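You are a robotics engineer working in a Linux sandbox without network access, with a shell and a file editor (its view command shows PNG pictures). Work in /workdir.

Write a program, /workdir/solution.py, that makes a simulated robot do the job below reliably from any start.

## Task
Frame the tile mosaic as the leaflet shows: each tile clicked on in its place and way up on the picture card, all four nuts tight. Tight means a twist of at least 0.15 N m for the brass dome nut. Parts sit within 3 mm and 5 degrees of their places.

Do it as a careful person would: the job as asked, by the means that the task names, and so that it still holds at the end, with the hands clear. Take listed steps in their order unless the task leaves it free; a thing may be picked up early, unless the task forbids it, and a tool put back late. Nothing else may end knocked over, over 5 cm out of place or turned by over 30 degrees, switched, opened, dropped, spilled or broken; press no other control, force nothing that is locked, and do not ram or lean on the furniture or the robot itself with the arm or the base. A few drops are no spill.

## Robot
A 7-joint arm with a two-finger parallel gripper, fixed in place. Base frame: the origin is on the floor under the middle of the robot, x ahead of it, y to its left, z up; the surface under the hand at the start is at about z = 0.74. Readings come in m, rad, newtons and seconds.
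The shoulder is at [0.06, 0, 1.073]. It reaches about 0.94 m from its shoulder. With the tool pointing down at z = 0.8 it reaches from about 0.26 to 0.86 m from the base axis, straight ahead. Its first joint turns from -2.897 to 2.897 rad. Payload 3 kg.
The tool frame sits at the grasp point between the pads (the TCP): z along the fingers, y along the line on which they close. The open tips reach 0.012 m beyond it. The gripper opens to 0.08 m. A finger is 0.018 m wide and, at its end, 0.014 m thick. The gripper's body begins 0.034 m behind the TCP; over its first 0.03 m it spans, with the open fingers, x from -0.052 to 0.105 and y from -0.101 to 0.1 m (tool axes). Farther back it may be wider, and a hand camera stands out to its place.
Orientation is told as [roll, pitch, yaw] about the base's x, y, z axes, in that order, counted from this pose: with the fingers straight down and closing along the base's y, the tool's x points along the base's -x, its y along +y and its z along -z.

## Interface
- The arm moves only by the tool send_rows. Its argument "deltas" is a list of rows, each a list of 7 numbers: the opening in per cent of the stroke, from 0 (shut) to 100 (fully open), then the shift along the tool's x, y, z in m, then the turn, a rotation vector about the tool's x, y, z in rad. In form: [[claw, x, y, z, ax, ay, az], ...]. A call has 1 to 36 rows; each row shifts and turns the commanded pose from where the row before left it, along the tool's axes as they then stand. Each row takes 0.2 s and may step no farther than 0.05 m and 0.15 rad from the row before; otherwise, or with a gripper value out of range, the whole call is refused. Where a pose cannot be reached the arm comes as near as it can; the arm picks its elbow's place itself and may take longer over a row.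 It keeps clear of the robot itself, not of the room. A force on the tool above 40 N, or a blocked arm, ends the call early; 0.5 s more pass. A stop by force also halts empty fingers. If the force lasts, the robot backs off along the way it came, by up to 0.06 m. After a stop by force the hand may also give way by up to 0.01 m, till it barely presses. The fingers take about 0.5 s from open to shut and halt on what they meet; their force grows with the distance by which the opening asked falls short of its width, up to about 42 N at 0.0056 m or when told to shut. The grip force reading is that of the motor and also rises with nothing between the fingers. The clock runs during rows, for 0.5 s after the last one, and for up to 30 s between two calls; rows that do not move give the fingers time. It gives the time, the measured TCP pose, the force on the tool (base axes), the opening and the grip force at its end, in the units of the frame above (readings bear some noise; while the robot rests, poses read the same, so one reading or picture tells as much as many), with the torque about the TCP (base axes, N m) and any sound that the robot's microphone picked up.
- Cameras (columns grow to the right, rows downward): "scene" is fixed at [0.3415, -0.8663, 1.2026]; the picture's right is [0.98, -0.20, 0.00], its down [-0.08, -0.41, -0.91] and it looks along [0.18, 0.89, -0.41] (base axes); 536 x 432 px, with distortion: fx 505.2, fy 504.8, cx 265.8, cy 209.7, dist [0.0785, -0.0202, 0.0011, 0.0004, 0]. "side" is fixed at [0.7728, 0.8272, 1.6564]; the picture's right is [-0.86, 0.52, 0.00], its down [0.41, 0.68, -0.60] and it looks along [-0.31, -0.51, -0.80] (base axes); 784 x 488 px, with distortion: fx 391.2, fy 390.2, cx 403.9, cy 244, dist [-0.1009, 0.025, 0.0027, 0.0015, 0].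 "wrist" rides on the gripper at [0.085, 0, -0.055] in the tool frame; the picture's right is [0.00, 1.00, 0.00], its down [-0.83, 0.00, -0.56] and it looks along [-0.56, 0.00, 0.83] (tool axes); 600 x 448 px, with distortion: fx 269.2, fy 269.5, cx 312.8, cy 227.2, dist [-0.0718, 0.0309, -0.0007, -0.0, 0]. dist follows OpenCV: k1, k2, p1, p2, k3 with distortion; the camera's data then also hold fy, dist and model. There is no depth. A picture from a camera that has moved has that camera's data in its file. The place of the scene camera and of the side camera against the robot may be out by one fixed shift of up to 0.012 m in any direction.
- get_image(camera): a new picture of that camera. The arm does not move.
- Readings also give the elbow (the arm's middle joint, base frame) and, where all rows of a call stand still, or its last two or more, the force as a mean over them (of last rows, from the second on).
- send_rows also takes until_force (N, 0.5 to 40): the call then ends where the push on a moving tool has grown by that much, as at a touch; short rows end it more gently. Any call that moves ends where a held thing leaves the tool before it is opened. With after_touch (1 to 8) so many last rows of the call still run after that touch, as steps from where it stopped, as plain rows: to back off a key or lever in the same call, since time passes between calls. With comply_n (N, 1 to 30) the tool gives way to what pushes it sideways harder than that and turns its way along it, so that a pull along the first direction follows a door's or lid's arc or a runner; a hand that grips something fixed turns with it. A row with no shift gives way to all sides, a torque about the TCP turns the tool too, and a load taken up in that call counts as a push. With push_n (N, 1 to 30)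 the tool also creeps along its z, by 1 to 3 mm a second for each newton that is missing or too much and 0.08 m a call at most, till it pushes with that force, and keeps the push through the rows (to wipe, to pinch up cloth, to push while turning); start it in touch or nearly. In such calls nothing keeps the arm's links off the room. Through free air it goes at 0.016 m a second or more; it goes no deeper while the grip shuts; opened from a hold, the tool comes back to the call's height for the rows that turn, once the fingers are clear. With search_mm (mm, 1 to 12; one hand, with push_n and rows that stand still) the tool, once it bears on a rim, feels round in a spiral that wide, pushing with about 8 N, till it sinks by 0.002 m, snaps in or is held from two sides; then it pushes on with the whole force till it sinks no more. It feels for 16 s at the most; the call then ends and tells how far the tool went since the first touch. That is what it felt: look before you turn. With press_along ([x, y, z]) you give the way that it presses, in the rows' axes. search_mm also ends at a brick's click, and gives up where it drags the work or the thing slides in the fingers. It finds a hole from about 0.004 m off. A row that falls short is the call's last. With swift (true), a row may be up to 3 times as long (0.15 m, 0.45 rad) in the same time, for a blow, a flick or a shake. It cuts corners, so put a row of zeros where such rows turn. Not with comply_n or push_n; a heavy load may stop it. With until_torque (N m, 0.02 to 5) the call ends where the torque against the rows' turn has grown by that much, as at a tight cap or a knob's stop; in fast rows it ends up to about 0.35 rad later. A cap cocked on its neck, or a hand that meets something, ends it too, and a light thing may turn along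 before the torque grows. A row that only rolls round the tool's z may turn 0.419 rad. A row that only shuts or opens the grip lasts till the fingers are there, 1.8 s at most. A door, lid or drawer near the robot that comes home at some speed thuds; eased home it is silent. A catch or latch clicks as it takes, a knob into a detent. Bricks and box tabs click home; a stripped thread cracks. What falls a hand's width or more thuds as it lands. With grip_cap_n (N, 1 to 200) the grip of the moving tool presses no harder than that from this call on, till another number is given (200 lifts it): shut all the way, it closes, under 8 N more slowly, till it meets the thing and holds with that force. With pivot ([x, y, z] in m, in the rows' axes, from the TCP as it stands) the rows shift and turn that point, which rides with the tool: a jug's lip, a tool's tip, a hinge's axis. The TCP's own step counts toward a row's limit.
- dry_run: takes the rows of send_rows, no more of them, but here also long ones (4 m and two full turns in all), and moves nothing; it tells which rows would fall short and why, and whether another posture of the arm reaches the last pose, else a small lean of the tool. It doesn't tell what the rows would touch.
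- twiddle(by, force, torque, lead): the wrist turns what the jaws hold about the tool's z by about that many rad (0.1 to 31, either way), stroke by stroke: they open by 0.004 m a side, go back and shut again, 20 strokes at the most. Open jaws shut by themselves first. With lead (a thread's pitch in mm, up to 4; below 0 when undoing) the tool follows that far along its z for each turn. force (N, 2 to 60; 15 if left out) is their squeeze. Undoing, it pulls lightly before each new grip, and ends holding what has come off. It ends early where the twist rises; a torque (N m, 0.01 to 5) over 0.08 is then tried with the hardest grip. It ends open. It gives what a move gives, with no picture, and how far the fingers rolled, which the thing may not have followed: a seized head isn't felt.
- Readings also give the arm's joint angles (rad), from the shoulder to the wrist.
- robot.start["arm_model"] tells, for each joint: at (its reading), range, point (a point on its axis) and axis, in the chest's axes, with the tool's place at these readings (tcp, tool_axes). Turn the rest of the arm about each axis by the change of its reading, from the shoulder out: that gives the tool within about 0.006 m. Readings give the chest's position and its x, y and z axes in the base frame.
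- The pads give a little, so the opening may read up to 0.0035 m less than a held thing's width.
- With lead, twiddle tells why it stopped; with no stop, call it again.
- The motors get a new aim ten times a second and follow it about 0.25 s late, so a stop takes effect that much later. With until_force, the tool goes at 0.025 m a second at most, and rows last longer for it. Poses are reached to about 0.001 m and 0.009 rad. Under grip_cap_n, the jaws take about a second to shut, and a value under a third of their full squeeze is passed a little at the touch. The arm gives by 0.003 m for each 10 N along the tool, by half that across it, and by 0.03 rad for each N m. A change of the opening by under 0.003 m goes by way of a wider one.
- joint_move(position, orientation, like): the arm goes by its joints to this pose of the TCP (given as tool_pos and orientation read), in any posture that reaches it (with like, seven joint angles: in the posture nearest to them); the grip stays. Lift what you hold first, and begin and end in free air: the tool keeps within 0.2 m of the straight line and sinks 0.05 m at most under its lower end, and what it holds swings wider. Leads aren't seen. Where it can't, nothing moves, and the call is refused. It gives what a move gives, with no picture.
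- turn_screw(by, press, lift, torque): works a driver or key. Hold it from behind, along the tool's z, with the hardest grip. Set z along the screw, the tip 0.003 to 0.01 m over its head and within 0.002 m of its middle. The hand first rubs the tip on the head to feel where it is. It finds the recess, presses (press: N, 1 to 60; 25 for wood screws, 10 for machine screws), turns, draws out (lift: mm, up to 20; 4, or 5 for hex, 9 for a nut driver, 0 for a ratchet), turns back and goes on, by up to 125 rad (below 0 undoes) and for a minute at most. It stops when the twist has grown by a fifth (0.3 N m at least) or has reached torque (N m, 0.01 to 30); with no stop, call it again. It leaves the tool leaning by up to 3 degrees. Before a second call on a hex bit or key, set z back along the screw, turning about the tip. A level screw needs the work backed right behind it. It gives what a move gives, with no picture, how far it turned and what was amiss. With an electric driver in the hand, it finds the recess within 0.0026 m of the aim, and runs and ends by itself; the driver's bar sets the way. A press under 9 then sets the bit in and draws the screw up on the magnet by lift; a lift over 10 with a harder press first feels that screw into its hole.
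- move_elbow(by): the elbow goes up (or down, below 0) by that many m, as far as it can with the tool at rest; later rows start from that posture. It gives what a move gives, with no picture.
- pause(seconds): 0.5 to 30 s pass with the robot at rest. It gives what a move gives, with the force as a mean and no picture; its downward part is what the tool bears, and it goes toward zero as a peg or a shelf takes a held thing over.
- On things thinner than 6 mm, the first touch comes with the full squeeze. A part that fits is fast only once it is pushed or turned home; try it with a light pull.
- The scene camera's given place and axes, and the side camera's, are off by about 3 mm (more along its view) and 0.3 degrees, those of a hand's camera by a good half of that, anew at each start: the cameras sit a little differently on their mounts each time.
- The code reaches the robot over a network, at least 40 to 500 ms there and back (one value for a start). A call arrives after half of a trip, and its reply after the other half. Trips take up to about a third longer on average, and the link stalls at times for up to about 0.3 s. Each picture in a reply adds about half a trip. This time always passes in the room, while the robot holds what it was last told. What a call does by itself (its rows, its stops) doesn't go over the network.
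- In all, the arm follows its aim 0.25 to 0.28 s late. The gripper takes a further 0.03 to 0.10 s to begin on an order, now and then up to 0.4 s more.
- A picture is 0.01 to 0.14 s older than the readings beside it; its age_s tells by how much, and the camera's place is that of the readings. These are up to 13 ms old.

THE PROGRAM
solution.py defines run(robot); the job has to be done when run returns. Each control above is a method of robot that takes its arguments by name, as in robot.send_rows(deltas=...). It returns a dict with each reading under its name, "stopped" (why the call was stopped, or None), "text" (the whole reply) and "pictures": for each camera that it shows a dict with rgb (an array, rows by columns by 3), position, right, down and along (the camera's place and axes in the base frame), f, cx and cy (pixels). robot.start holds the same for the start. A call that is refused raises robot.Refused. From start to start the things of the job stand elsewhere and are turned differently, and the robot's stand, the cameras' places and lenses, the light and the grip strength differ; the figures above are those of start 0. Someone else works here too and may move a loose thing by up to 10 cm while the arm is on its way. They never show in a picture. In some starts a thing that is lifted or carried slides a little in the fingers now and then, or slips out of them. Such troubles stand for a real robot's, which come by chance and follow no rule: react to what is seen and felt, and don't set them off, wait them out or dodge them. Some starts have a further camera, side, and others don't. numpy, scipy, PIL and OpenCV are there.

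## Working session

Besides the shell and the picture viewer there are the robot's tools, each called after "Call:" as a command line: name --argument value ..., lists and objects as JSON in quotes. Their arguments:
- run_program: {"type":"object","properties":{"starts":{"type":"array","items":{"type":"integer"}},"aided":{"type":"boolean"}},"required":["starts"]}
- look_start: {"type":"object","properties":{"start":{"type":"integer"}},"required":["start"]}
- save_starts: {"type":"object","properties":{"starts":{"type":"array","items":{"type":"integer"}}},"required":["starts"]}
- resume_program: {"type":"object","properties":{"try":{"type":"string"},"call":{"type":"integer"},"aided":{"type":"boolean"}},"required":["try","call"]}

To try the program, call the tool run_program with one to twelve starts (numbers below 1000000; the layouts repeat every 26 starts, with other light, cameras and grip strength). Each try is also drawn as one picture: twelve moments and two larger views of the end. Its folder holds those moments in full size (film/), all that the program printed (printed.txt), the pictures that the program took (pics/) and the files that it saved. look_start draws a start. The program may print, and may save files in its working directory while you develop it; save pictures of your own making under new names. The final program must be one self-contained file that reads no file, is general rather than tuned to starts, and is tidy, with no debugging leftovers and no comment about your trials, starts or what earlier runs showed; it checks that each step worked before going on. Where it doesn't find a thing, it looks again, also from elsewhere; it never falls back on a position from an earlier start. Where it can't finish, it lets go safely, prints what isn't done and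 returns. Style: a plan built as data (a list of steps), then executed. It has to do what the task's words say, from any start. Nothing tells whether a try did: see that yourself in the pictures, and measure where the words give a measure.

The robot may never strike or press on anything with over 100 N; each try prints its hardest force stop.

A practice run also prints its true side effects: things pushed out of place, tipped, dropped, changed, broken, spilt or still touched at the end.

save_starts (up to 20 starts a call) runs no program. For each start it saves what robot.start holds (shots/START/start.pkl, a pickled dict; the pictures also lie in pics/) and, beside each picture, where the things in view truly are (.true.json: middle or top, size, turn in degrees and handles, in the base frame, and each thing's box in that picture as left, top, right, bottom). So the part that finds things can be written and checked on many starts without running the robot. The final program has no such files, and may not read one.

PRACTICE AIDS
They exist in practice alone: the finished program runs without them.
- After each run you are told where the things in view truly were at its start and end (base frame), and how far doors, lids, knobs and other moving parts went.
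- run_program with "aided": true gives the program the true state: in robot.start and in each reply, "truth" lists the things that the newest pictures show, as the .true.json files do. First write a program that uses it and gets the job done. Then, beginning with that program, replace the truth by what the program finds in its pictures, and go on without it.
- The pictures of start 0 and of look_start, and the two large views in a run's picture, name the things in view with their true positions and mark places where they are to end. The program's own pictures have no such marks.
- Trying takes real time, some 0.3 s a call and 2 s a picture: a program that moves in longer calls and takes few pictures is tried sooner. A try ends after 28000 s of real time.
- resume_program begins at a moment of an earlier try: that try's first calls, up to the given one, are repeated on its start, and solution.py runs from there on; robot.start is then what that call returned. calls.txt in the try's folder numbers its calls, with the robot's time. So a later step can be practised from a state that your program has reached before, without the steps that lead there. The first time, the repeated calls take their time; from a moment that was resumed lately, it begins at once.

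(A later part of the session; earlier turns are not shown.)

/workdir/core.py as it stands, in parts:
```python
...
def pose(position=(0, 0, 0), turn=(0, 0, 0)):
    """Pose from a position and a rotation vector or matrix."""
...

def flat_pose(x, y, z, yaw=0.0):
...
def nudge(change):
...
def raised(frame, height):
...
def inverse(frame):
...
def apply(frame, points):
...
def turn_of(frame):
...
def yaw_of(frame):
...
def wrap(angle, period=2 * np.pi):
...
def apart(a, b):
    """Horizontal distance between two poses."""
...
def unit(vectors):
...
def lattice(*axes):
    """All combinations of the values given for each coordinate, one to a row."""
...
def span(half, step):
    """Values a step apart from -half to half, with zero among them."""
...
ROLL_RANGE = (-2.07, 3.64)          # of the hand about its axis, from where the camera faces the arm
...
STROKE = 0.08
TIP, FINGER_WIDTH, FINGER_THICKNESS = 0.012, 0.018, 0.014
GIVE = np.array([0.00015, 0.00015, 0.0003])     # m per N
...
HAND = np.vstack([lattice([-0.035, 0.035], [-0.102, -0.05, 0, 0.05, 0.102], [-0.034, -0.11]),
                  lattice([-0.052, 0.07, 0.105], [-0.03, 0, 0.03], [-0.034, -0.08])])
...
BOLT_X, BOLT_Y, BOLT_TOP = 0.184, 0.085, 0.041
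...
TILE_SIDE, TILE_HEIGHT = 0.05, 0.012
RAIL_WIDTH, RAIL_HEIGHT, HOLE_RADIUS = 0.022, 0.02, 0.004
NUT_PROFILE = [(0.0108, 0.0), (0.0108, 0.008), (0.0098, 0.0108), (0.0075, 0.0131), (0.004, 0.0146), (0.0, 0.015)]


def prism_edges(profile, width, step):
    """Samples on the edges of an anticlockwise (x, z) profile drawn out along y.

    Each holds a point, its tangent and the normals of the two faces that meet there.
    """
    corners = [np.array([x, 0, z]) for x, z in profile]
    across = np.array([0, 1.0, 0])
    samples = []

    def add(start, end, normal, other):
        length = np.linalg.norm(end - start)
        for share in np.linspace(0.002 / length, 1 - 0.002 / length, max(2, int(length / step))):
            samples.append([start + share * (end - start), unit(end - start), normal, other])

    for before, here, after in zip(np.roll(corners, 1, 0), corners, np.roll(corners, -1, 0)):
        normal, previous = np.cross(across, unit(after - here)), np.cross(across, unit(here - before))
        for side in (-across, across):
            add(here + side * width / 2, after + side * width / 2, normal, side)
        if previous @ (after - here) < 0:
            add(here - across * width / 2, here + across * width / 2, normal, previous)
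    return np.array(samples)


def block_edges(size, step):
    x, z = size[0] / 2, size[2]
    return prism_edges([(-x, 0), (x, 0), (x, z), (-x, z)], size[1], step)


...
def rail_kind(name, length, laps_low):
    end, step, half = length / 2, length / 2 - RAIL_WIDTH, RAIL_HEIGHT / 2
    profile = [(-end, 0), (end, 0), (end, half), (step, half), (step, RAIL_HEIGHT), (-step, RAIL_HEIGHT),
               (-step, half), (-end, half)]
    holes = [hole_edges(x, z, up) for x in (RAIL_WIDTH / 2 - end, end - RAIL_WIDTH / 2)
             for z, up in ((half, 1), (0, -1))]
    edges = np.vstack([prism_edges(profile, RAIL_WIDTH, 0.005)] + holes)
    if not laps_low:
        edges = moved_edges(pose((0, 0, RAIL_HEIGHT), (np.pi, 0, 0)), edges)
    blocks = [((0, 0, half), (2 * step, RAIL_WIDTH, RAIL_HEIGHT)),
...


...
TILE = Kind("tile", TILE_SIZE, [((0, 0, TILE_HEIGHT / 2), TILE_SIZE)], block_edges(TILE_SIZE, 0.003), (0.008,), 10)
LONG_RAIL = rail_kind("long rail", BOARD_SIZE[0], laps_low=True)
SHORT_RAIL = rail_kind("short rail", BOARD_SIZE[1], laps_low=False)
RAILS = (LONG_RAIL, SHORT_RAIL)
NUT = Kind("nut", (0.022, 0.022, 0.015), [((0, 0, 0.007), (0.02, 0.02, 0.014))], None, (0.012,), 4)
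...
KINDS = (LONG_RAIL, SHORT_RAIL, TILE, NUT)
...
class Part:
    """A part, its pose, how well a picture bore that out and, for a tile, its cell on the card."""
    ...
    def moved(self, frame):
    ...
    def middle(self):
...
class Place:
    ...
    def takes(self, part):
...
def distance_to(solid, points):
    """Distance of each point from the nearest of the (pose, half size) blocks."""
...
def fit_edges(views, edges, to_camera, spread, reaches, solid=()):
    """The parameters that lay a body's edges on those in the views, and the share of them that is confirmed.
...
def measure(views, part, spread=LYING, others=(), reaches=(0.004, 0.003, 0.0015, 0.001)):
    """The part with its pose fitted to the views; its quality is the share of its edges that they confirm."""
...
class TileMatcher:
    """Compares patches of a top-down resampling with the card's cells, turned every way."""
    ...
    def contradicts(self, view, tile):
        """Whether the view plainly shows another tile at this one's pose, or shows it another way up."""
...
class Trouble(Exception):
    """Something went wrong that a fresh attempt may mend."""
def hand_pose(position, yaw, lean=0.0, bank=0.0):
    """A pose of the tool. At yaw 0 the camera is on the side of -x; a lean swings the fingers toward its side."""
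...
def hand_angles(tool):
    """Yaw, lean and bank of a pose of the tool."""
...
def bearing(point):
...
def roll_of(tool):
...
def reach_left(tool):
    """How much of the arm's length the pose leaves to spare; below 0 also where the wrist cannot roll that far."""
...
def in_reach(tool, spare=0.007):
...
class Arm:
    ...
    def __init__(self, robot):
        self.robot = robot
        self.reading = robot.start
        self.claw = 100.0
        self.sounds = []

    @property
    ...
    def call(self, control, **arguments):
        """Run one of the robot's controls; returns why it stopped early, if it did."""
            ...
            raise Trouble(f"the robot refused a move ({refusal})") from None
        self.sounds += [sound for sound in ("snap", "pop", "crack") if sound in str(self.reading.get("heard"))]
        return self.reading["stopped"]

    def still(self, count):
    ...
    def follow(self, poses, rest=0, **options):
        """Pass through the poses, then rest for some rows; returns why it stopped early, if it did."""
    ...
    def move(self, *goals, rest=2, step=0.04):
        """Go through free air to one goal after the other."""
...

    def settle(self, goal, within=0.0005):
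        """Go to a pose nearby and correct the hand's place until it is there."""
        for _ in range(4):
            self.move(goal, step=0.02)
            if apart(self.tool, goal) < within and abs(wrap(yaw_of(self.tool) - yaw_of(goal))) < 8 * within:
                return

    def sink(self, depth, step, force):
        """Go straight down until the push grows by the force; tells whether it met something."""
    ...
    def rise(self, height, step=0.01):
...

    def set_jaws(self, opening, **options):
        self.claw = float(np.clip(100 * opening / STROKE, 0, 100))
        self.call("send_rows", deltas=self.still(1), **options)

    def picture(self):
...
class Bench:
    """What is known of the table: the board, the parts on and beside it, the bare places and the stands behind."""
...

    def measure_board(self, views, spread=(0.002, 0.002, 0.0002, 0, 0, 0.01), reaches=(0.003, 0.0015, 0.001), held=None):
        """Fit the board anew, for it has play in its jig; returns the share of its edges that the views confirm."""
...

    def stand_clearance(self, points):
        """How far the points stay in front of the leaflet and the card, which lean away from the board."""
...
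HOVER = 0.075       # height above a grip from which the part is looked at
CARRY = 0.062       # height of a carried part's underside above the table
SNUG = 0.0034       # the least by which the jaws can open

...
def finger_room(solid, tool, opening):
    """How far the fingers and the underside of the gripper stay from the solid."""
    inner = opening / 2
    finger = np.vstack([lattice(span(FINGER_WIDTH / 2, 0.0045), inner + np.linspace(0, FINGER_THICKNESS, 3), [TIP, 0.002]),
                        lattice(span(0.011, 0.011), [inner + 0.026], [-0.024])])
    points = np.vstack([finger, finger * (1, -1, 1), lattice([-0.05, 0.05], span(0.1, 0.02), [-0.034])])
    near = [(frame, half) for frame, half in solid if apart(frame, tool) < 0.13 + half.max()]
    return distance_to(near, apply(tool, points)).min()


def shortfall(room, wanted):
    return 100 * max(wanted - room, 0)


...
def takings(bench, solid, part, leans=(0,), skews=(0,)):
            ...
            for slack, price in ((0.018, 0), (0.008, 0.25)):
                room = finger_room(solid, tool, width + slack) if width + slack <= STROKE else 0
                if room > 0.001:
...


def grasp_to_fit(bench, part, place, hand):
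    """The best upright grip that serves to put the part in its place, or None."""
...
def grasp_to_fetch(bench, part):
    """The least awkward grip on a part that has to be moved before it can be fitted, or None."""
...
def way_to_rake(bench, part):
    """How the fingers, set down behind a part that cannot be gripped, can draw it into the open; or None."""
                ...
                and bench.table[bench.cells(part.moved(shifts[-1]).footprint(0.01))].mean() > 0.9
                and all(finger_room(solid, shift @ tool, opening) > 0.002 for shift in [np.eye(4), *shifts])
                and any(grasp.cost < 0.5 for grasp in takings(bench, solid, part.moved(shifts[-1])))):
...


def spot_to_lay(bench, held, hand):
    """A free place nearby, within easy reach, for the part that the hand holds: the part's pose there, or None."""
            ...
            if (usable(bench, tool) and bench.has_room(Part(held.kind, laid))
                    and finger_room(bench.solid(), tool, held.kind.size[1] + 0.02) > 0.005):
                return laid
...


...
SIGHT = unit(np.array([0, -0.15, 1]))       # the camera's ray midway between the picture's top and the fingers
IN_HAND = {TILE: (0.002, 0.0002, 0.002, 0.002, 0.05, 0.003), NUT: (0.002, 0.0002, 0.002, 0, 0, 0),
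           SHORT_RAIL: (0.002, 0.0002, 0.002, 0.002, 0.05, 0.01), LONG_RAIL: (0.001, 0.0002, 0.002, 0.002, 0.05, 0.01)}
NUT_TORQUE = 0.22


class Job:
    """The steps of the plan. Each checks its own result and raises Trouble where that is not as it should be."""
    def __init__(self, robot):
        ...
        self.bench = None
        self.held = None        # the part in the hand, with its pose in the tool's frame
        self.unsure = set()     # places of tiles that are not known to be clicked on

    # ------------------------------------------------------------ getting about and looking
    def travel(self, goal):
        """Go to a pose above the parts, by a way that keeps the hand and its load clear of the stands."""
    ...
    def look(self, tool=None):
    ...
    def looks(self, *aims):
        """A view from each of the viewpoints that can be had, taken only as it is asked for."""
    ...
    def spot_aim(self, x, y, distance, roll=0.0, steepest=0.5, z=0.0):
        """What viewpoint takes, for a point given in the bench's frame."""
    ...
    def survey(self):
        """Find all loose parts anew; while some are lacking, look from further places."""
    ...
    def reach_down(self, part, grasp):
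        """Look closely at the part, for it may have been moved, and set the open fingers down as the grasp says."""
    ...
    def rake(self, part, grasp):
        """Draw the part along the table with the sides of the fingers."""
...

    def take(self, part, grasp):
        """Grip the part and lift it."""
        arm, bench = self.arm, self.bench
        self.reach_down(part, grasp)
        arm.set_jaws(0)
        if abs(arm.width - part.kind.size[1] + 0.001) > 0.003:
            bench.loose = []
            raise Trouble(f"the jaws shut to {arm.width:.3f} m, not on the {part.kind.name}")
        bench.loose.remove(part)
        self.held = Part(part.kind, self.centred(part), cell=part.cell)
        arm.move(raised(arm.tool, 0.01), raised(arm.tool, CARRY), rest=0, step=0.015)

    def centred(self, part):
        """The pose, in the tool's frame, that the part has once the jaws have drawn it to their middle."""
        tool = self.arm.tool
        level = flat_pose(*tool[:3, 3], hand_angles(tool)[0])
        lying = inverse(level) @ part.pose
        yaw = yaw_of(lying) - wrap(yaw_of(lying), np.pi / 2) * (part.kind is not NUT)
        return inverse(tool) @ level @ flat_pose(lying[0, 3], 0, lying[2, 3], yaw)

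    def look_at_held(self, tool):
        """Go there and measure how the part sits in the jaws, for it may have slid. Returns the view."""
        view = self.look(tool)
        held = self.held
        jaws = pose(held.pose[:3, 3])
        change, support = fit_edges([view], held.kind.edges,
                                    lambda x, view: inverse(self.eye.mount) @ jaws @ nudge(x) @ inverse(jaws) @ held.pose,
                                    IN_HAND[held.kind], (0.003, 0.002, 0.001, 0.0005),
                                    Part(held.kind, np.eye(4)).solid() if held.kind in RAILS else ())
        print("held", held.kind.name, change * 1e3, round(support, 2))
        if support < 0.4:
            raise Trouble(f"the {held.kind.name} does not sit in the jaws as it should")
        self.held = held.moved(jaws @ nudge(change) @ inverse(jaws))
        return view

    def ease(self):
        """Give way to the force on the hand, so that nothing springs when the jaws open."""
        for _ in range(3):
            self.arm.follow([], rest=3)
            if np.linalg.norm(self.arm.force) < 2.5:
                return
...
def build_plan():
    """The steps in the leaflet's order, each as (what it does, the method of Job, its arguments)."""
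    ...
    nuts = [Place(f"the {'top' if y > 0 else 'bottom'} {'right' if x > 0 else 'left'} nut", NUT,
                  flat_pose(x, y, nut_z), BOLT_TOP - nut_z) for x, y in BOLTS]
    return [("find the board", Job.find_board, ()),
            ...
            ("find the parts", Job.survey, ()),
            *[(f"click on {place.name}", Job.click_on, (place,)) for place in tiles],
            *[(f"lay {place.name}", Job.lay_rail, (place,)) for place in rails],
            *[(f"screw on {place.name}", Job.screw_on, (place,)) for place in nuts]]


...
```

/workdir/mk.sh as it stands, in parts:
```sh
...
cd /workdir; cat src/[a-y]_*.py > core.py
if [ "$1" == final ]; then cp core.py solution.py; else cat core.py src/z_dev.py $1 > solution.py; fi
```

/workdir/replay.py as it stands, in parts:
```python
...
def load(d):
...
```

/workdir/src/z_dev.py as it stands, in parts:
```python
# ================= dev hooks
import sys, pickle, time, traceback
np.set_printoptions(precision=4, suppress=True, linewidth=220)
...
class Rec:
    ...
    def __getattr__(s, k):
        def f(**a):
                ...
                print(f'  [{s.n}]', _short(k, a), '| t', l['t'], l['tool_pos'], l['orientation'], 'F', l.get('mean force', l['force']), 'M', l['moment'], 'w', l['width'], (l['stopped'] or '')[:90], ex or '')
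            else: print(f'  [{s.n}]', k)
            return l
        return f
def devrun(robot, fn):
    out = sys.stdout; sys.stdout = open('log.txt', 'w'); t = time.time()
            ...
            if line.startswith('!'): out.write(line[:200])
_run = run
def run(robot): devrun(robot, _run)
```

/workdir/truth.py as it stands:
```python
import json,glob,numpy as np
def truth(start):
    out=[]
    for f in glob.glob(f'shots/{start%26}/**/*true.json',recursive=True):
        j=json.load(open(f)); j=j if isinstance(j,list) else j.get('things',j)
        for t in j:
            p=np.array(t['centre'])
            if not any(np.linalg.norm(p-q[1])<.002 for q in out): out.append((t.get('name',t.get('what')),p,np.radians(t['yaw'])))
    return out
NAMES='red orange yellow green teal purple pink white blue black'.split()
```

```bash
cd /workdir && python3 - <<'E'
import re
def sub(f,a,b,c=1):
    s=open(f).read(); assert a in s,(f,a); open(f,'w').write(s.replace(a,b) if c==0 else s.replace(a,b,c))
f='src/a_base.py'
sub(f,"TIP, FINGER_WIDTH, FINGER_THICKNESS = 0.012, 0.018, 0.014","TIP, FINGER_WIDTH, FINGER_THICKNESS = 0.012, 0.018, 0.0145\nGENTLE_GRIP, FULL_GRIP = 24, 200            # N")
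sub(f,"NUT_PROFILE = [(0.0108, 0.0), (0.0108, 0.008), (0.0098, 0.0108), (0.0075, 0.0131), (0.004, 0.0146), (0.0, 0.015)]",
"NUT_PROFILE = [(0.0105, 0), (0.0109, 0.0004)] + [(0.0109 * np.cos(a), 0.01 + 0.005 * np.sin(a))\n                                                 for a in np.linspace(0, np.pi / 2, 7)]\nTHREAD_PITCH, THREAD_LENGTH = 0.001, 0.006")
sub(f,'''def prism_edges(profile, width, step):
    """Samples on the edges of an anticlockwise (x, z) profile drawn out along y.''','''def prism_edges(profile, width, step, bevel):
    """Samples on the bevelled edges of an anticlockwise (x, z) profile drawn out along y.''')
sub(f,"samples.append([start + share * (end - start), unit(end - start), normal, other])","samples.append([start + share * (end - start) - bevel * (normal + other), unit(end - start), normal, other])")
sub(f,"size[1], step)","size[1], step, 0.0003)")
sub(f,"RAIL_WIDTH, 0.005)]","RAIL_WIDTH, 0.005, 0.0001)]")
f='src/d_arm.py'
sub(f,"        self.sounds = []\n","        self.clicks = 0     # tiles heard to click on, less those heard to spring off\n")
sub(f,'''        self.sounds += [sound for sound in ("snap", "pop", "crack") if sound in str(self.reading.get("heard"))]
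''','''        heard = str(self.reading.get("heard"))
        self.clicks += heard.count("snap") - heard.count("pop")
''')
sub(f,'''    def settle(self, goal, within=0.0005):
        """Go to a pose nearby and correct the hand's place until it is there."""
        for _ in range(4):
            self.move(goal, step=0.02)
            if apart(self.tool, goal) < within and abs(wrap(yaw_of(self.tool) - yaw_of(goal))) < 8 * within:
                return
''','''    def settle(self, goal, within=0.0005):
        """Go to a pose nearby and correct the hand's place until it is there."""
        for _ in range(4):
            if (apart(self.tool, goal) < within and abs(self.tool[2, 3] - goal[2, 3]) < 0.0015
                    and abs(wrap(yaw_of(self.tool) - yaw_of(goal))) < 10 * within):
                return
            self.move(goal, step=0.02)
''')
sub(f,'''    def set_jaws(self, opening, **options):
        self.claw = float(np.clip(100 * opening / STROKE, 0, 100))
        self.call("send_rows", deltas=self.still(1), **options)
''','''    def roll(self, angle, step, **options):
        """Turn about the tool's axis, following the thread; returns why it stopped early, if it did."""
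        count = int(abs(angle) / step) + 1
        row = [self.claw, 0, 0, float(THREAD_PITCH * angle / (2 * np.pi * count)), 0, 0, float(angle / count)]
        return self.call("send_rows", deltas=[row] * count, **options)

    def set_jaws(self, opening, **options):
        self.claw = float(np.clip(100 * opening / STROKE, 0, 100))
        if self.call("send_rows", deltas=self.still(1), **options):
            self.call("send_rows", deltas=self.still(1))

    def grip(self, force):
        self.set_jaws(0, grip_cap_n=force)
''')
f='src/e_bench.py'
sub(f,"spread=(0.002, 0.002, 0.0002, 0, 0, 0.01)","spread=(0.002, 0.002, 0, 0, 0, 0.01)")
f='src/f_grasp.py'
sub(f,"SNUG = 0.0034       # the least by which the jaws can open","SNUG = 0.0015       # how much wider than a part the jaws open where there is little room")
sub(f,'''    """How far the fingers and the underside of the gripper stay from the solid."""''','''    """How far each finger, with its side of the gripper's body, stays from the solid."""''')
sub(f,'''                        lattice(span(0.011, 0.011), [inner + 0.026], [-0.024])])
    points = np.vstack([finger, finger * (1, -1, 1), lattice([-0.05, 0.05], span(0.1, 0.02), [-0.034])])
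    near = [(frame, half) for frame, half in solid if apart(frame, tool) < 0.13 + half.max()]
    return distance_to(near, apply(tool, points)).min()
''','''                        lattice(span(0.011, 0.011), [inner + 0.026], [-0.024]),
                        lattice([-0.05, 0.05], np.linspace(0, 0.1, 6), [-0.034])])
    near = [(frame, half) for frame, half in solid if apart(frame, tool) < 0.13 + half.max()]
    return distance_to(near, apply(tool, [finger, finger * (1, -1, 1)])).min(1)
''')
sub(f,"    return 100 * max(wanted - room, 0)","    return 100 * np.maximum(wanted - room, 0).sum()")
sub(f,"room = finger_room(solid, tool, width + slack) if width","room = finger_room(solid, tool, width + slack).min() if width")
sub(f,"all(finger_room(solid, shift @ tool, opening) > 0.002","all(finger_room(solid, shift @ tool, opening).min() > 0.002")
sub(f,"held.kind.size[1] + 0.02) > 0.005","held.kind.size[1] + 0.02).min() > 0.005")
open(f,'a').write('''def widest_stroke(bench, point):
    """The rolls of the upright hand at this point between which it can turn within reach and clear of the stands."""
    rolls = np.arange(ROLL_RANGE[0] + 0.3, ROLL_RANGE[1] - 0.3, 0.05)
    tools = [hand_pose(point, bearing(point) + roll) for roll in rolls]
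    clearance = np.array([bench.stand_clearance(apply(tool, HAND)) if in_reach(tool) else -1 for tool in tools])
    free = clearance >= min(0.008, np.sort(clearance)[-16])
    runs = np.split(np.flatnonzero(free), np.flatnonzero(np.diff(np.flatnonzero(free)) > 1) + 1)
    return rolls[max(runs, key=len)[[0, -1]]]


''')

f='src/g_job.py'
s=open(f).read()
s=s[:s.index('    def take(self, part, grasp)')]
s=s.replace('''IN_HAND = {TILE: (0.002, 0.0002, 0.002, 0.002, 0.05, 0.003), NUT: (0.002, 0.0002, 0.002, 0, 0, 0),
           SHORT_RAIL: (0.002, 0.0002, 0.002, 0.002, 0.05, 0.01), LONG_RAIL: (0.001, 0.0002, 0.002, 0.002, 0.05, 0.01)}
NUT_TORQUE = 0.22
''','''IN_HAND = {TILE: (0.001, 0.0005, 0.001, 0.002, 0.02, 0.003), NUT: (0.001, 0.0005, 0.001, 0, 0, 0),
           SHORT_RAIL: (0.001, 0.0005, 0.001, 0.002, 0.02, 0.01), LONG_RAIL: (0.001, 0.0005, 0.001, 0.002, 0.02, 0.01)}
''').replace("        self.unsure = set()     # places of tiles that are not known to be clicked on\n","")
s+='''    def take(self, part, grasp):
        """Grip the part and lift it."""
        arm, bench = self.arm, self.bench
        self.reach_down(part, grasp)
        arm.grip(GENTLE_GRIP)
        if abs(arm.width - part.kind.size[1] + 0.0005) > 0.003:
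            bench.loose = []
            raise Trouble(f"the jaws shut to {arm.width:.3f} m, not on the {part.kind.name}")
        if part.kind in RAILS:
            arm.grip(FULL_GRIP)
        bench.loose.remove(part)
        self.held = Part(part.kind, self.centred(part), cell=part.cell)
        arm.move(raised(arm.tool, 0.01), raised(arm.tool, CARRY), rest=0, step=0.015)

    def centred(self, part):
        """The pose, in the tool's frame, that the part has once the jaws have drawn it to their middle."""
        tool = self.arm.tool
        level = flat_pose(*tool[:3, 3], hand_angles(tool)[0])
        lying = inverse(level) @ part.pose
        yaw = yaw_of(lying) - wrap(yaw_of(lying), np.pi / 2) * (part.kind is not NUT)
        return inverse(tool) @ level @ flat_pose(lying[0, 3], 0, lying[2, 3], yaw)

    def measure_held(self, view):
        """Measure how the part sits in the jaws, for it may have slid; tells whether the view bears that out."""
        kind = self.held.kind
        jaws = pose(self.held.pose[:3, 3])
        solid = Part(kind, np.eye(4)).solid() if kind in RAILS else ()

        def fit(start, reaches):
            def placed(change):
                return jaws @ start @ nudge(change) @ inverse(jaws) @ self.held.pose
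            change, support = fit_edges([view], kind.edges, lambda x, view: inverse(self.eye.mount) @ placed(x),
                                        IN_HAND[kind], reaches, solid)
            return Part(kind, placed(change), support, self.held.cell)

        best = fit(np.eye(4), (0.001, 0.0007, 0.0005))
        first = best.quality
        if best.quality < 0.8:
            slid = max((fit(pose((x, 0, z), (0, tip, 0)), (0.003, 0.002, 0.001, 0.0005))
                        for x, z, tip in lattice([0, -0.004, 0.004], [0, 0.004], [0] if kind is NUT else [0, -0.12, 0.12])),
                       key=lambda part: part.quality)
            best = slid if slid.quality > best.quality + 0.1 else best
        change = inverse(jaws) @ best.pose @ inverse(self.held.pose) @ jaws
        print("held", kind.name, change[:3, 3] * 1e3, turn_of(change) * 1e3, round(first, 2), round(best.quality, 2))
        if best.quality > 0.45:
            self.held = best
        return best.quality > 0.45

    def let_go(self):
        """Open the jaws as far as there is room, and draw them up clear of everything."""
        arm = self.arm
        if np.linalg.norm(arm.force) > 3:
            arm.follow([pose(arm.force * GIVE) @ arm.tool], rest=1)
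        width = self.held.kind.size[1]
        roomy = finger_room(self.bench.solid(), arm.tool, width + 0.01).min() > 0.002
        arm.set_jaws(width + (0.01 if roomy else SNUG))
        self.held = None
        arm.move(raised(arm.tool, 0.016), raised(arm.tool, HOVER), rest=3, step=0.01)

    def lay_aside(self):
        """Lay the held part on a free place where it can be taken upright."""
        arm, bench = self.arm, self.bench
        laid = spot_to_lay(bench, self.held, arm.tool)
        if laid is None:
            raise Trouble(f"there is no room to lay the {self.held.kind.name} down")
        known = self.measure_held(self.look(raised(laid @ inverse(self.held.pose), CARRY)))
        held, gap = self.held, 0.008 if known else 0.03
        arm.move(raised(laid @ inverse(held.pose), gap), step=0.02)
        arm.sink(gap + 0.008, 0.0012, 3)
        self.let_go()
        bench.loose = bench.loose + [Part(held.kind, laid, cell=held.cell)] if known else []

    # ------------------------------------------------------------ fitting

    def bring(self, place):
        """Take a part for the place, by way of a nearer spot if need be. Returns the seat that suits the grip."""
        bench = self.bench
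        for _ in range(4):
            if not any(place.takes(part) for part in bench.loose):
                self.survey()
            parts = [part for part in bench.loose if place.takes(part)]
            if not parts:
                raise Trouble(f"no {place.kind.name} for it is to be found")
            options = ([(grasp, part) for part in parts if (grasp := grasp_to_fit(bench, part, place, self.arm.tool))]
                       or [(grasp, part) for part in parts if (grasp := grasp_to_fetch(bench, part))]
                       or [(grasp, part) for part in parts if (grasp := way_to_rake(bench, part))])
            if not options:
                bench.loose = []
                raise Trouble(f"the {place.kind.name} cannot be gripped where it lies")
            grasp, part = min(options, key=lambda pair: pair[0].cost + apart(pair[1].pose, bench.board @ place.seat))
            print("grasp", place.name, grasp.seat is not None, round(grasp.cost, 2), grasp.tool[:3, 3], hand_angles(grasp.tool), grasp.opening)
            if grasp.stroke is not None:
                self.rake(part, grasp)
                continue
            self.take(part, grasp)
            if grasp.seat is not None:
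                return grasp.seat
            self.lay_aside()
        raise Trouble(f"no grip on the {place.kind.name} serves to fit it")

    def set_on(self, seat, lead):
        """Carry the held part over the seat, line it up by sight and lower it until it bears."""
        arm, bench, name = self.arm, self.bench, self.held.kind.name
        view = self.look(raised(bench.board @ seat @ inverse(self.held.pose), CARRY - seat[2, 3]))
        if not self.measure_held(view):
            raise Trouble(f"the {name} does not show in the jaws as it should")
        support = bench.measure_board([view], held=self.held.moved(view.tool))
        print("board", round(support, 2), (inverse(bench.frame) @ bench.board)[:3, 3] * 1e3, yaw_of(inverse(bench.frame) @ bench.board) * 1e3)
        if support < 0.4:
            raise Trouble("the board does not show as it should")
        goal = bench.board @ seat @ inverse(self.held.pose)
        if np.abs(hand_angles(goal)[1:]).max() > 0.12:
            raise Trouble(f"the {name} has turned in the jaws")
        arm.settle(raised(goal, lead + 0.003))
        for searching in (False, False, True, False, True):
            if searching:
                arm.follow([], rest=3, push_n=6, search_mm=4)
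            else:
                arm.sink(arm.tool[2, 3] - goal[2, 3] + 0.003, 0.0012, 6)
            print("left", searching, (arm.tool[:3, 3] - goal[:3, 3]) * 1e3)
            if abs(arm.width - self.held.kind.size[1]) > 0.004:
                raise Trouble(f"the {name} has left the jaws")
            if arm.tool[2, 3] - goal[2, 3] < 0.0018:
                return
        raise Trouble(f"the {name} does not go down into its place")

    def sits_right(self, place, views):
        """Whether one of the views shows the part that is noted for the place, sitting there the right way up."""
        bench = self.bench
        others = [part.moved(bench.board) for other, part in bench.fitted.items() if other is not place]
        part = bench.fitted[place].moved(bench.board)
        for view in views:
            found = measure([view], part, (0.001, 0.001, 0.001, 0.01, 0.01, 0.01), others, (0.002, 0.0015, 0.001))
            miss = inverse(part.pose) @ found.pose
            print("confirm", place.name, round(found.quality, 2), miss[:3, 3] * 1e3, turn_of(miss) * 1e3)
            if (found.quality > 0.5 and np.linalg.norm(miss[:3, 3]) < 0.003 and np.linalg.norm(turn_of(miss)) < 0.06
                    and not (part.kind is TILE and bench.matcher.contradicts(view, found))):
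                return True
        return False

    def views_of(self, point):
        """Views of a point on the board, the first from where the hand is; each measures the board anew."""
        x, y, z = point
        for view in itertools.chain([self.look()], self.looks(*(self.spot_aim(x, y, 0.2, roll, 0.2, z) for roll in (0, 1.5, 3)))):
            self.bench.measure_board([view])
            yield view

    def confirm(self, place, seat):
        """Note the part as fitted if it shows in its seat."""
        bench = self.bench
        bench.fitted[place] = Part(place.kind, seat, cell=place.cell)
        if not self.sits_right(place, self.views_of(seat[:3, 3])):
            del bench.fitted[place]
            raise Trouble(f"the {place.kind.name} does not sit right")

    def put_on(self, place):
        """Bring a part and leave it in its place; a nut stands on the end of its thread."""
        seat = raised(self.bring(place), THREAD_LENGTH if place.kind is NUT else 0)
        self.set_on(seat, place.lead)
        self.let_go()
        self.confirm(place, seat)
        self.press_tiles()

    def press_tiles(self):
        """While a tile has not clicked or has sprung off, press on the tiles with the finger tips, the nearest first."""
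        arm, bench = self.arm, self.bench
        tiles = sorted((bench.board @ place.seat for place in bench.fitted if place.kind is TILE),
                       key=lambda seat: apart(seat, arm.tool))
        for seat in tiles:
            if arm.clicks >= len(tiles):
                break
            print("press", arm.clicks, len(tiles))
            touch = easiest_press(bench, apply(seat, (0, 0, TILE_HEIGHT + TIP)), arm.tool)
            arm.claw = 0.0
            self.travel(raised(touch, 0.035))
            arm.move(raised(touch, 0.005), step=0.015)
            arm.sink(0.012, 0.001, 9)
            arm.rise(0.035, 0.02)
        arm.clicks = len(tiles)

    def turn_nut(self, axis, grip, torque, most):
        """Screw the nut on stroke by stroke, by so many radians at most; tells whether the twist rose to the torque."""
        arm = self.arm
        low, high = widest_stroke(self.bench, axis)
        while most > 0:
            arm.roll(roll_of(arm.tool) - high, 0.4)
            arm.settle(hand_pose(axis, bearing(axis) + high), within=0.001)
            arm.grip(GENTLE_GRIP)
            if abs(arm.width - NUT.size[1]) > 0.003:
                raise Trouble("the jaws do not find the nut on its bolt")
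            if grip != GENTLE_GRIP:
                arm.grip(grip)
            stroke = min(high - low, most)
            stopped = arm.roll(stroke, 0.3 if grip == GENTLE_GRIP else 0.15, until_torque=torque)
            arm.set_jaws(NUT.size[1] + 0.008)
            most -= stroke
            if stopped and "torque" in stopped:
                return True
        return False

    def tighten(self, place):
        """Run the nut down with a gentle grip, then draw it tight with the hardest."""
        arm, bench = self.arm, self.bench
        axis = apply(bench.board @ place.seat, (0, 0, TIP + 0.003))
        over = hand_pose(axis, bearing(axis) + np.clip(roll_of(arm.tool), *widest_stroke(bench, axis)))
        arm.claw = 100 * (NUT.size[1] + 0.008) / STROKE
        self.travel(raised(over, 0.045))
        arm.settle(raised(over, 0.024), within=0.001)
        if arm.sink(arm.tool[2, 3] - axis[2], 0.003, 6) and arm.tool[2, 3] > axis[2] + 0.003:
            raise Trouble("a finger met the nut")
        self.turn_nut(axis, GENTLE_GRIP, 0.1, 48)
        tight = self.turn_nut(axis, FULL_GRIP, 0.2, 20)
        if tight:
            self.turn_nut(axis, FULL_GRIP, 0.3, 1.5)
        arm.move(raised(arm.tool, HOVER), rest=3, step=0.02)
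        self.confirm(place, place.seat)
        if not tight:
            raise Trouble("the nut does not come tight")
        self.tight.add(place)

    def inspect(self):
        """Draw the hand back and look the whole mosaic over."""
        bench = self.bench
        self.press_tiles()
        views = list(self.looks(*(self.spot_aim(x, -0.02, 0.28, 0, 0.2) for x in (-0.1, 0.1))))
        bench.measure_board(views)
        for place in list(bench.fitted):
            if not self.sits_right(place, views):
                self.confirm(place, bench.fitted[place].pose)

    def recover(self):
        """Come back to a state from which any step can begin: the hand empty and above the parts."""
        arm = self.arm
        if self.held and abs(arm.width - self.held.kind.size[1]) > 0.005:
            self.held = None
        if not self.held and arm.claw == 0:
            arm.set_jaws(arm.width + 0.006)
        if self.bench and arm.tool[2, 3] < self.bench.frame[2, 3] + HOVER:
            arm.rise(self.bench.frame[2, 3] + HOVER + 0.012 - arm.tool[2, 3])
        if self.held:
            self.lay_aside()


'''
s=s.replace("        self.held = None        # the part in the hand, with its pose in the tool's frame\n","        self.held = None        # the part in the hand, with its pose in the tool's frame\n        self.tight = set()      # places of the nuts that are tight\n")
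open(f,'w').write(s)
open('src/f_grasp.py','a').write('''def easiest_press(bench, point, hand):
    """The upright pose at this point, within reach and clear of the stands, that the hand has to roll least for."""
    tools = [hand_pose(point, yaw) for yaw in yaw_of(bench.frame) + np.arange(8) * np.pi / 4]
    return min(tools, key=lambda tool: 0.1 * abs(roll_of(tool) - roll_of(hand)) + shortfall(reach_left(tool), 0.02)
               + shortfall(bench.stand_clearance(apply(tool, HAND)), 0.025))


''')
f='src/h_plan.py'
s=open(f).read()
s=s.replace("flat_pose(x, y, nut_z), BOLT_TOP - nut_z) for","flat_pose(x, y, nut_z), BOLT_TOP - nut_z - THREAD_LENGTH) for")
s=s.replace("Job.click_on","Job.put_on").replace("Job.lay_rail","Job.put_on")
s=s.replace('''            *[(f"screw on {place.name}", Job.screw_on, (place,)) for place in nuts]]''','''            *[(f"{verb} {place.name}", action, (place,)) for place in nuts
              for verb, action in (("put on", Job.put_on), ("tighten", Job.tighten))],
            ("look the mosaic over", Job.inspect, ())]''')
open(f,'w').write(s)

f='src/z_dev.py'
s=open(f).read()
s=s.replace("            else: print(f'  [{s.n}]', k)","""            else:
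                print(f'  [{s.n}]', k)
                for t in l.get('truth', []):
                    if t.get('tilt', 0) > 4: print('  TILT', t['name'], t['centre'], t['yaw'], t['tilt'])""")
s=s.replace("_run = run\n","""_attempt = attempt
def attempt(job, step):
    b = job.bench; print('STEP', step[0], job.arm.robot.n)
    if b and b.matcher:
        plain = lambda p: (p.kind.name, p.pose, p.cell)
        pickle.dump(dict(what=step[0], eye=vars(job.eye), clicks=job.arm.clicks, claw=job.arm.claw, tight=[p.name for p in job.tight], matcher=job.bench.matcher.cells,
                         bench={k: v for k, v in vars(b).items() if isinstance(v, np.ndarray)}, loose=[plain(p) for p in b.loose],
                         fitted={k.name: plain(p) for k, p in b.fitted.items()}), gzip.open(f'state_{job.arm.robot.n}.pkz', 'wb'))
    return _attempt(job, step)
_init = TileMatcher.__init__
def _keep(s, cells): _init(s, cells); s.cells = cells
TileMatcher.__init__ = _keep
def restore(robot, path):
    s = pickle.load(gzip.open(path)); job = Job(robot); plan = build_plan(); vars(job.eye).update(s['eye'])
    kinds = {k.name: k for k in KINDS}; places = {st[2][0].name: st[2][0] for st in plan if st[2]}
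    b = job.bench = Bench(s['bench']['frame']); vars(b).update(s['bench']); b.matcher = TileMatcher(s['matcher'])
    b.loose = [Part(kinds[k], p, 1, c) for k, p, c in s['loose']]
    b.fitted = {places[n]: Part(kinds[k], p, 1, c) for n, (k, p, c) in s['fitted'].items()}
    job.tight = {places[n] for n in s['tight']}; job.arm.clicks = s['clicks']; job.arm.claw = s['claw']
    return job, plan[[st[0] for st in plan].index(s['what']):]
_run = run
""").replace("import sys, pickle,","import gzip, sys, pickle,")
open(f,'w').write(s)
E
./mk.sh && python3 -c "import solution" && python3 -m pyflakes core.py; cat t7.py | head -50
```

```text
from core import *
import lib,glob,pickle,time,replay,json,sys
from truth import *
np.set_printoptions(precision=3,suppress=True,linewidth=200)
cal=pickle.load(open('cal.pkl','rb')); ims=[]
for d,(b,m) in list(cal.items()):
    eye=Eye(); eye.mount=m; V=list(replay.views(d,eye).values()); t=time.time()
    B=Bench(b); B.matcher=TileMatcher(read_card(V[-1])); B.map_table(V[-7:]); B.take_stock(V[-7:-4])
    T=truth(int(d[-2:])); err=[min(np.linalg.norm(p.middle()[:2]-q[:2]) for p in B.loose) for n,q,y in T]
    print(d[-2:],[B.lacking(k) for k in KINDS],np.sort(err)[-3:],round(time.time()-t,1))
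    t=time.time(); hand=V[-1].tool; out=[]
    for _,_,a in build_plan()[4:]:
        pl=a[0]; ps=[p for p in B.loose if pl.takes(p)]
        if not ps: out.append('MISSING'); continue
        o=[(g,p) for p in ps if (g:=grasp_to_fit(B,p,pl,hand))]
        if o: g,p=min(o,key=lambda x:x[0].cost); out.append(f'{g.cost:.1f}'); B.loose.remove(p)
        else:
            p=ps[0]; g=grasp_to_fetch(B,p); r=None if g else way_to_rake(B,p); B.loose.remove(p)
            if g is None: out.append(f'RAKE{r.cost}/{hand_angles(r.tool)[1]:.2f}' if r else 'NOGRASP')
            else:
                l=spot_to_lay(B,p.moved(inverse(g.tool)),g.tool)
                g2=l is not None and grasp_to_fit(B,Part(p.kind,l,cell=p.cell),pl,hand)
                out.append(f'F{g.cost:.1f}/{hand_angles(g.tool)[1]:.2f}/'+(f'{apart(l,p.pose):.2f}/{g2.cost:.1f}' if g2 else f'NOSPOT{l is None}'))
        B.fitted[pl]=Part(pl.kind,pl.seat,cell=pl.cell)
    print('    ',' '.join(out),round(time.time()-t,1))
python3.13: No module named pyflakes
```

```bash
cd /workdir && sed -i 's/for _,_,a in build_plan()\[4:\]:/for _,f,a in build_plan()[4:]:\n        if f is not Job.put_on: continue/' t7.py && timeout 500 python3 t7.py 2>&1 | tail -30
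```

```text
28 [0, 0, 0, 0] [0.001 0.002 0.002] 6.2
     0.1 0.1 0.1 0.1 0.1 0.1 0.1 0.1 1.1 0.6 0.8 0.6 0.7 0.9 0.0 0.0 0.0 0.3 5.0
29 [0, 0, 1, 0] [0.001 0.003 0.085] 4.5
     0.0 0.1 0.2 0.2 0.3 0.1 0.0 F2.1/0.70/0.16/0.2 MISSING 0.6 0.6 0.3 0.6 1.1 0.0 0.0 0.0 F0.3/0.15/0.09/0.0 2.1
30 [0, 0, 0, 0] [0.002 0.003 0.003] 4.0
     0.1 0.0 0.1 0.2 0.1 0.9 0.2 0.1 0.7 0.6 0.7 0.8 0.6 RAKE0.05/-0.25 0.0 0.0 0.0 0.0 2.0
31 [0, 0, 1, 0] [0.002 0.003 0.106] 3.8
     F0.8/0.30/0.17/0.0 0.1 F2.0/0.70/0.77/0.1 MISSING 0.0 0.0 0.1 0.0 0.6 0.1 0.3 0.7 0.9 1.1 0.0 0.0 0.0 0.0 2.7
33 [0, 0, 0, 0] [0.001 0.001 0.002] 3.0
     0.0 0.1 0.2 0.6 0.1 0.2 0.2 0.1 0.7 0.7 0.6 0.6 1.0 RAKE0.025/-0.25 0.0 0.0 0.0 0.0 1.6
35 [0, 0, 0, 0] [0.001 0.002 0.002] 3.9
     0.1 0.7 0.2 0.1 0.0 0.1 0.1 0.2 1.2 F1.3/0.30/0.12/0.6 0.7 1.2 0.6 0.8 0.0 0.0 0.0 F0.6/0.30/0.09/0.0 1.8
37 [0, 0, 0, 0] [0.001 0.002 0.003] 3.9
     0.0 0.1 F1.6/0.30/0.17/0.0 0.2 F0.3/0.15/0.11/0.1 0.2 0.1 0.1 0.7 0.6 0.6 0.9 0.8 1.1 0.0 0.0 0.0 0.0 2.3
40 [0, 0, 0, 0] [0.001 0.001 0.002] 3.8
     0.1 0.2 0.1 0.1 F2.0/0.70/0.83/0.1 0.1 0.1 0.2 0.6 0.6 0.7 0.8 0.6 0.8 0.0 0.0 0.0 0.0 2.7
41 [0, 0, 0, 0] [0.002 0.002 0.002] 4.4
     0.1 F1.6/0.45/0.27/0.1 F0.9/0.45/0.10/0.2 0.1 F0.3/0.15/0.20/0.2 0.0 0.2 0.0 0.6 0.7 0.6 1.1 1.1 1.2 0.0 0.0 0.0 F0.9/0.45/0.13/0.0 2.8
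44 [0, 0, 1, 0] [0.001 0.003 0.108] 4.2
     F1.6/0.70/0.26/0.0 MISSING 0.0 0.2 F1.2/0.30/0.13/0.1 0.1 0.1 0.0 0.1 1.5 0.6 0.8 0.6 1.0 0.0 0.0 0.0 0.3 2.6
46 [0, 0, 0, 0] [0.002 0.002 0.004] 4.0
     0.1 0.1 0.1 0.2 F1.7/0.70/0.17/0.1 0.0 0.3 0.1 0.7 0.6 1.0 1.4 0.7 1.2 0.0 0.0 0.0 0.0 2.2
49 [0, 0, 0, 0] [0.001 0.001 0.001] 3.8
     0.0 0.0 0.6 0.1 0.6 0.1 0.2 0.1 2.3 F2.0/0.45/0.21/0.6 0.7 1.3 0.8 F0.8/0.30/0.17/0.8 0.0 0.0 0.0 0.0 1.9
```

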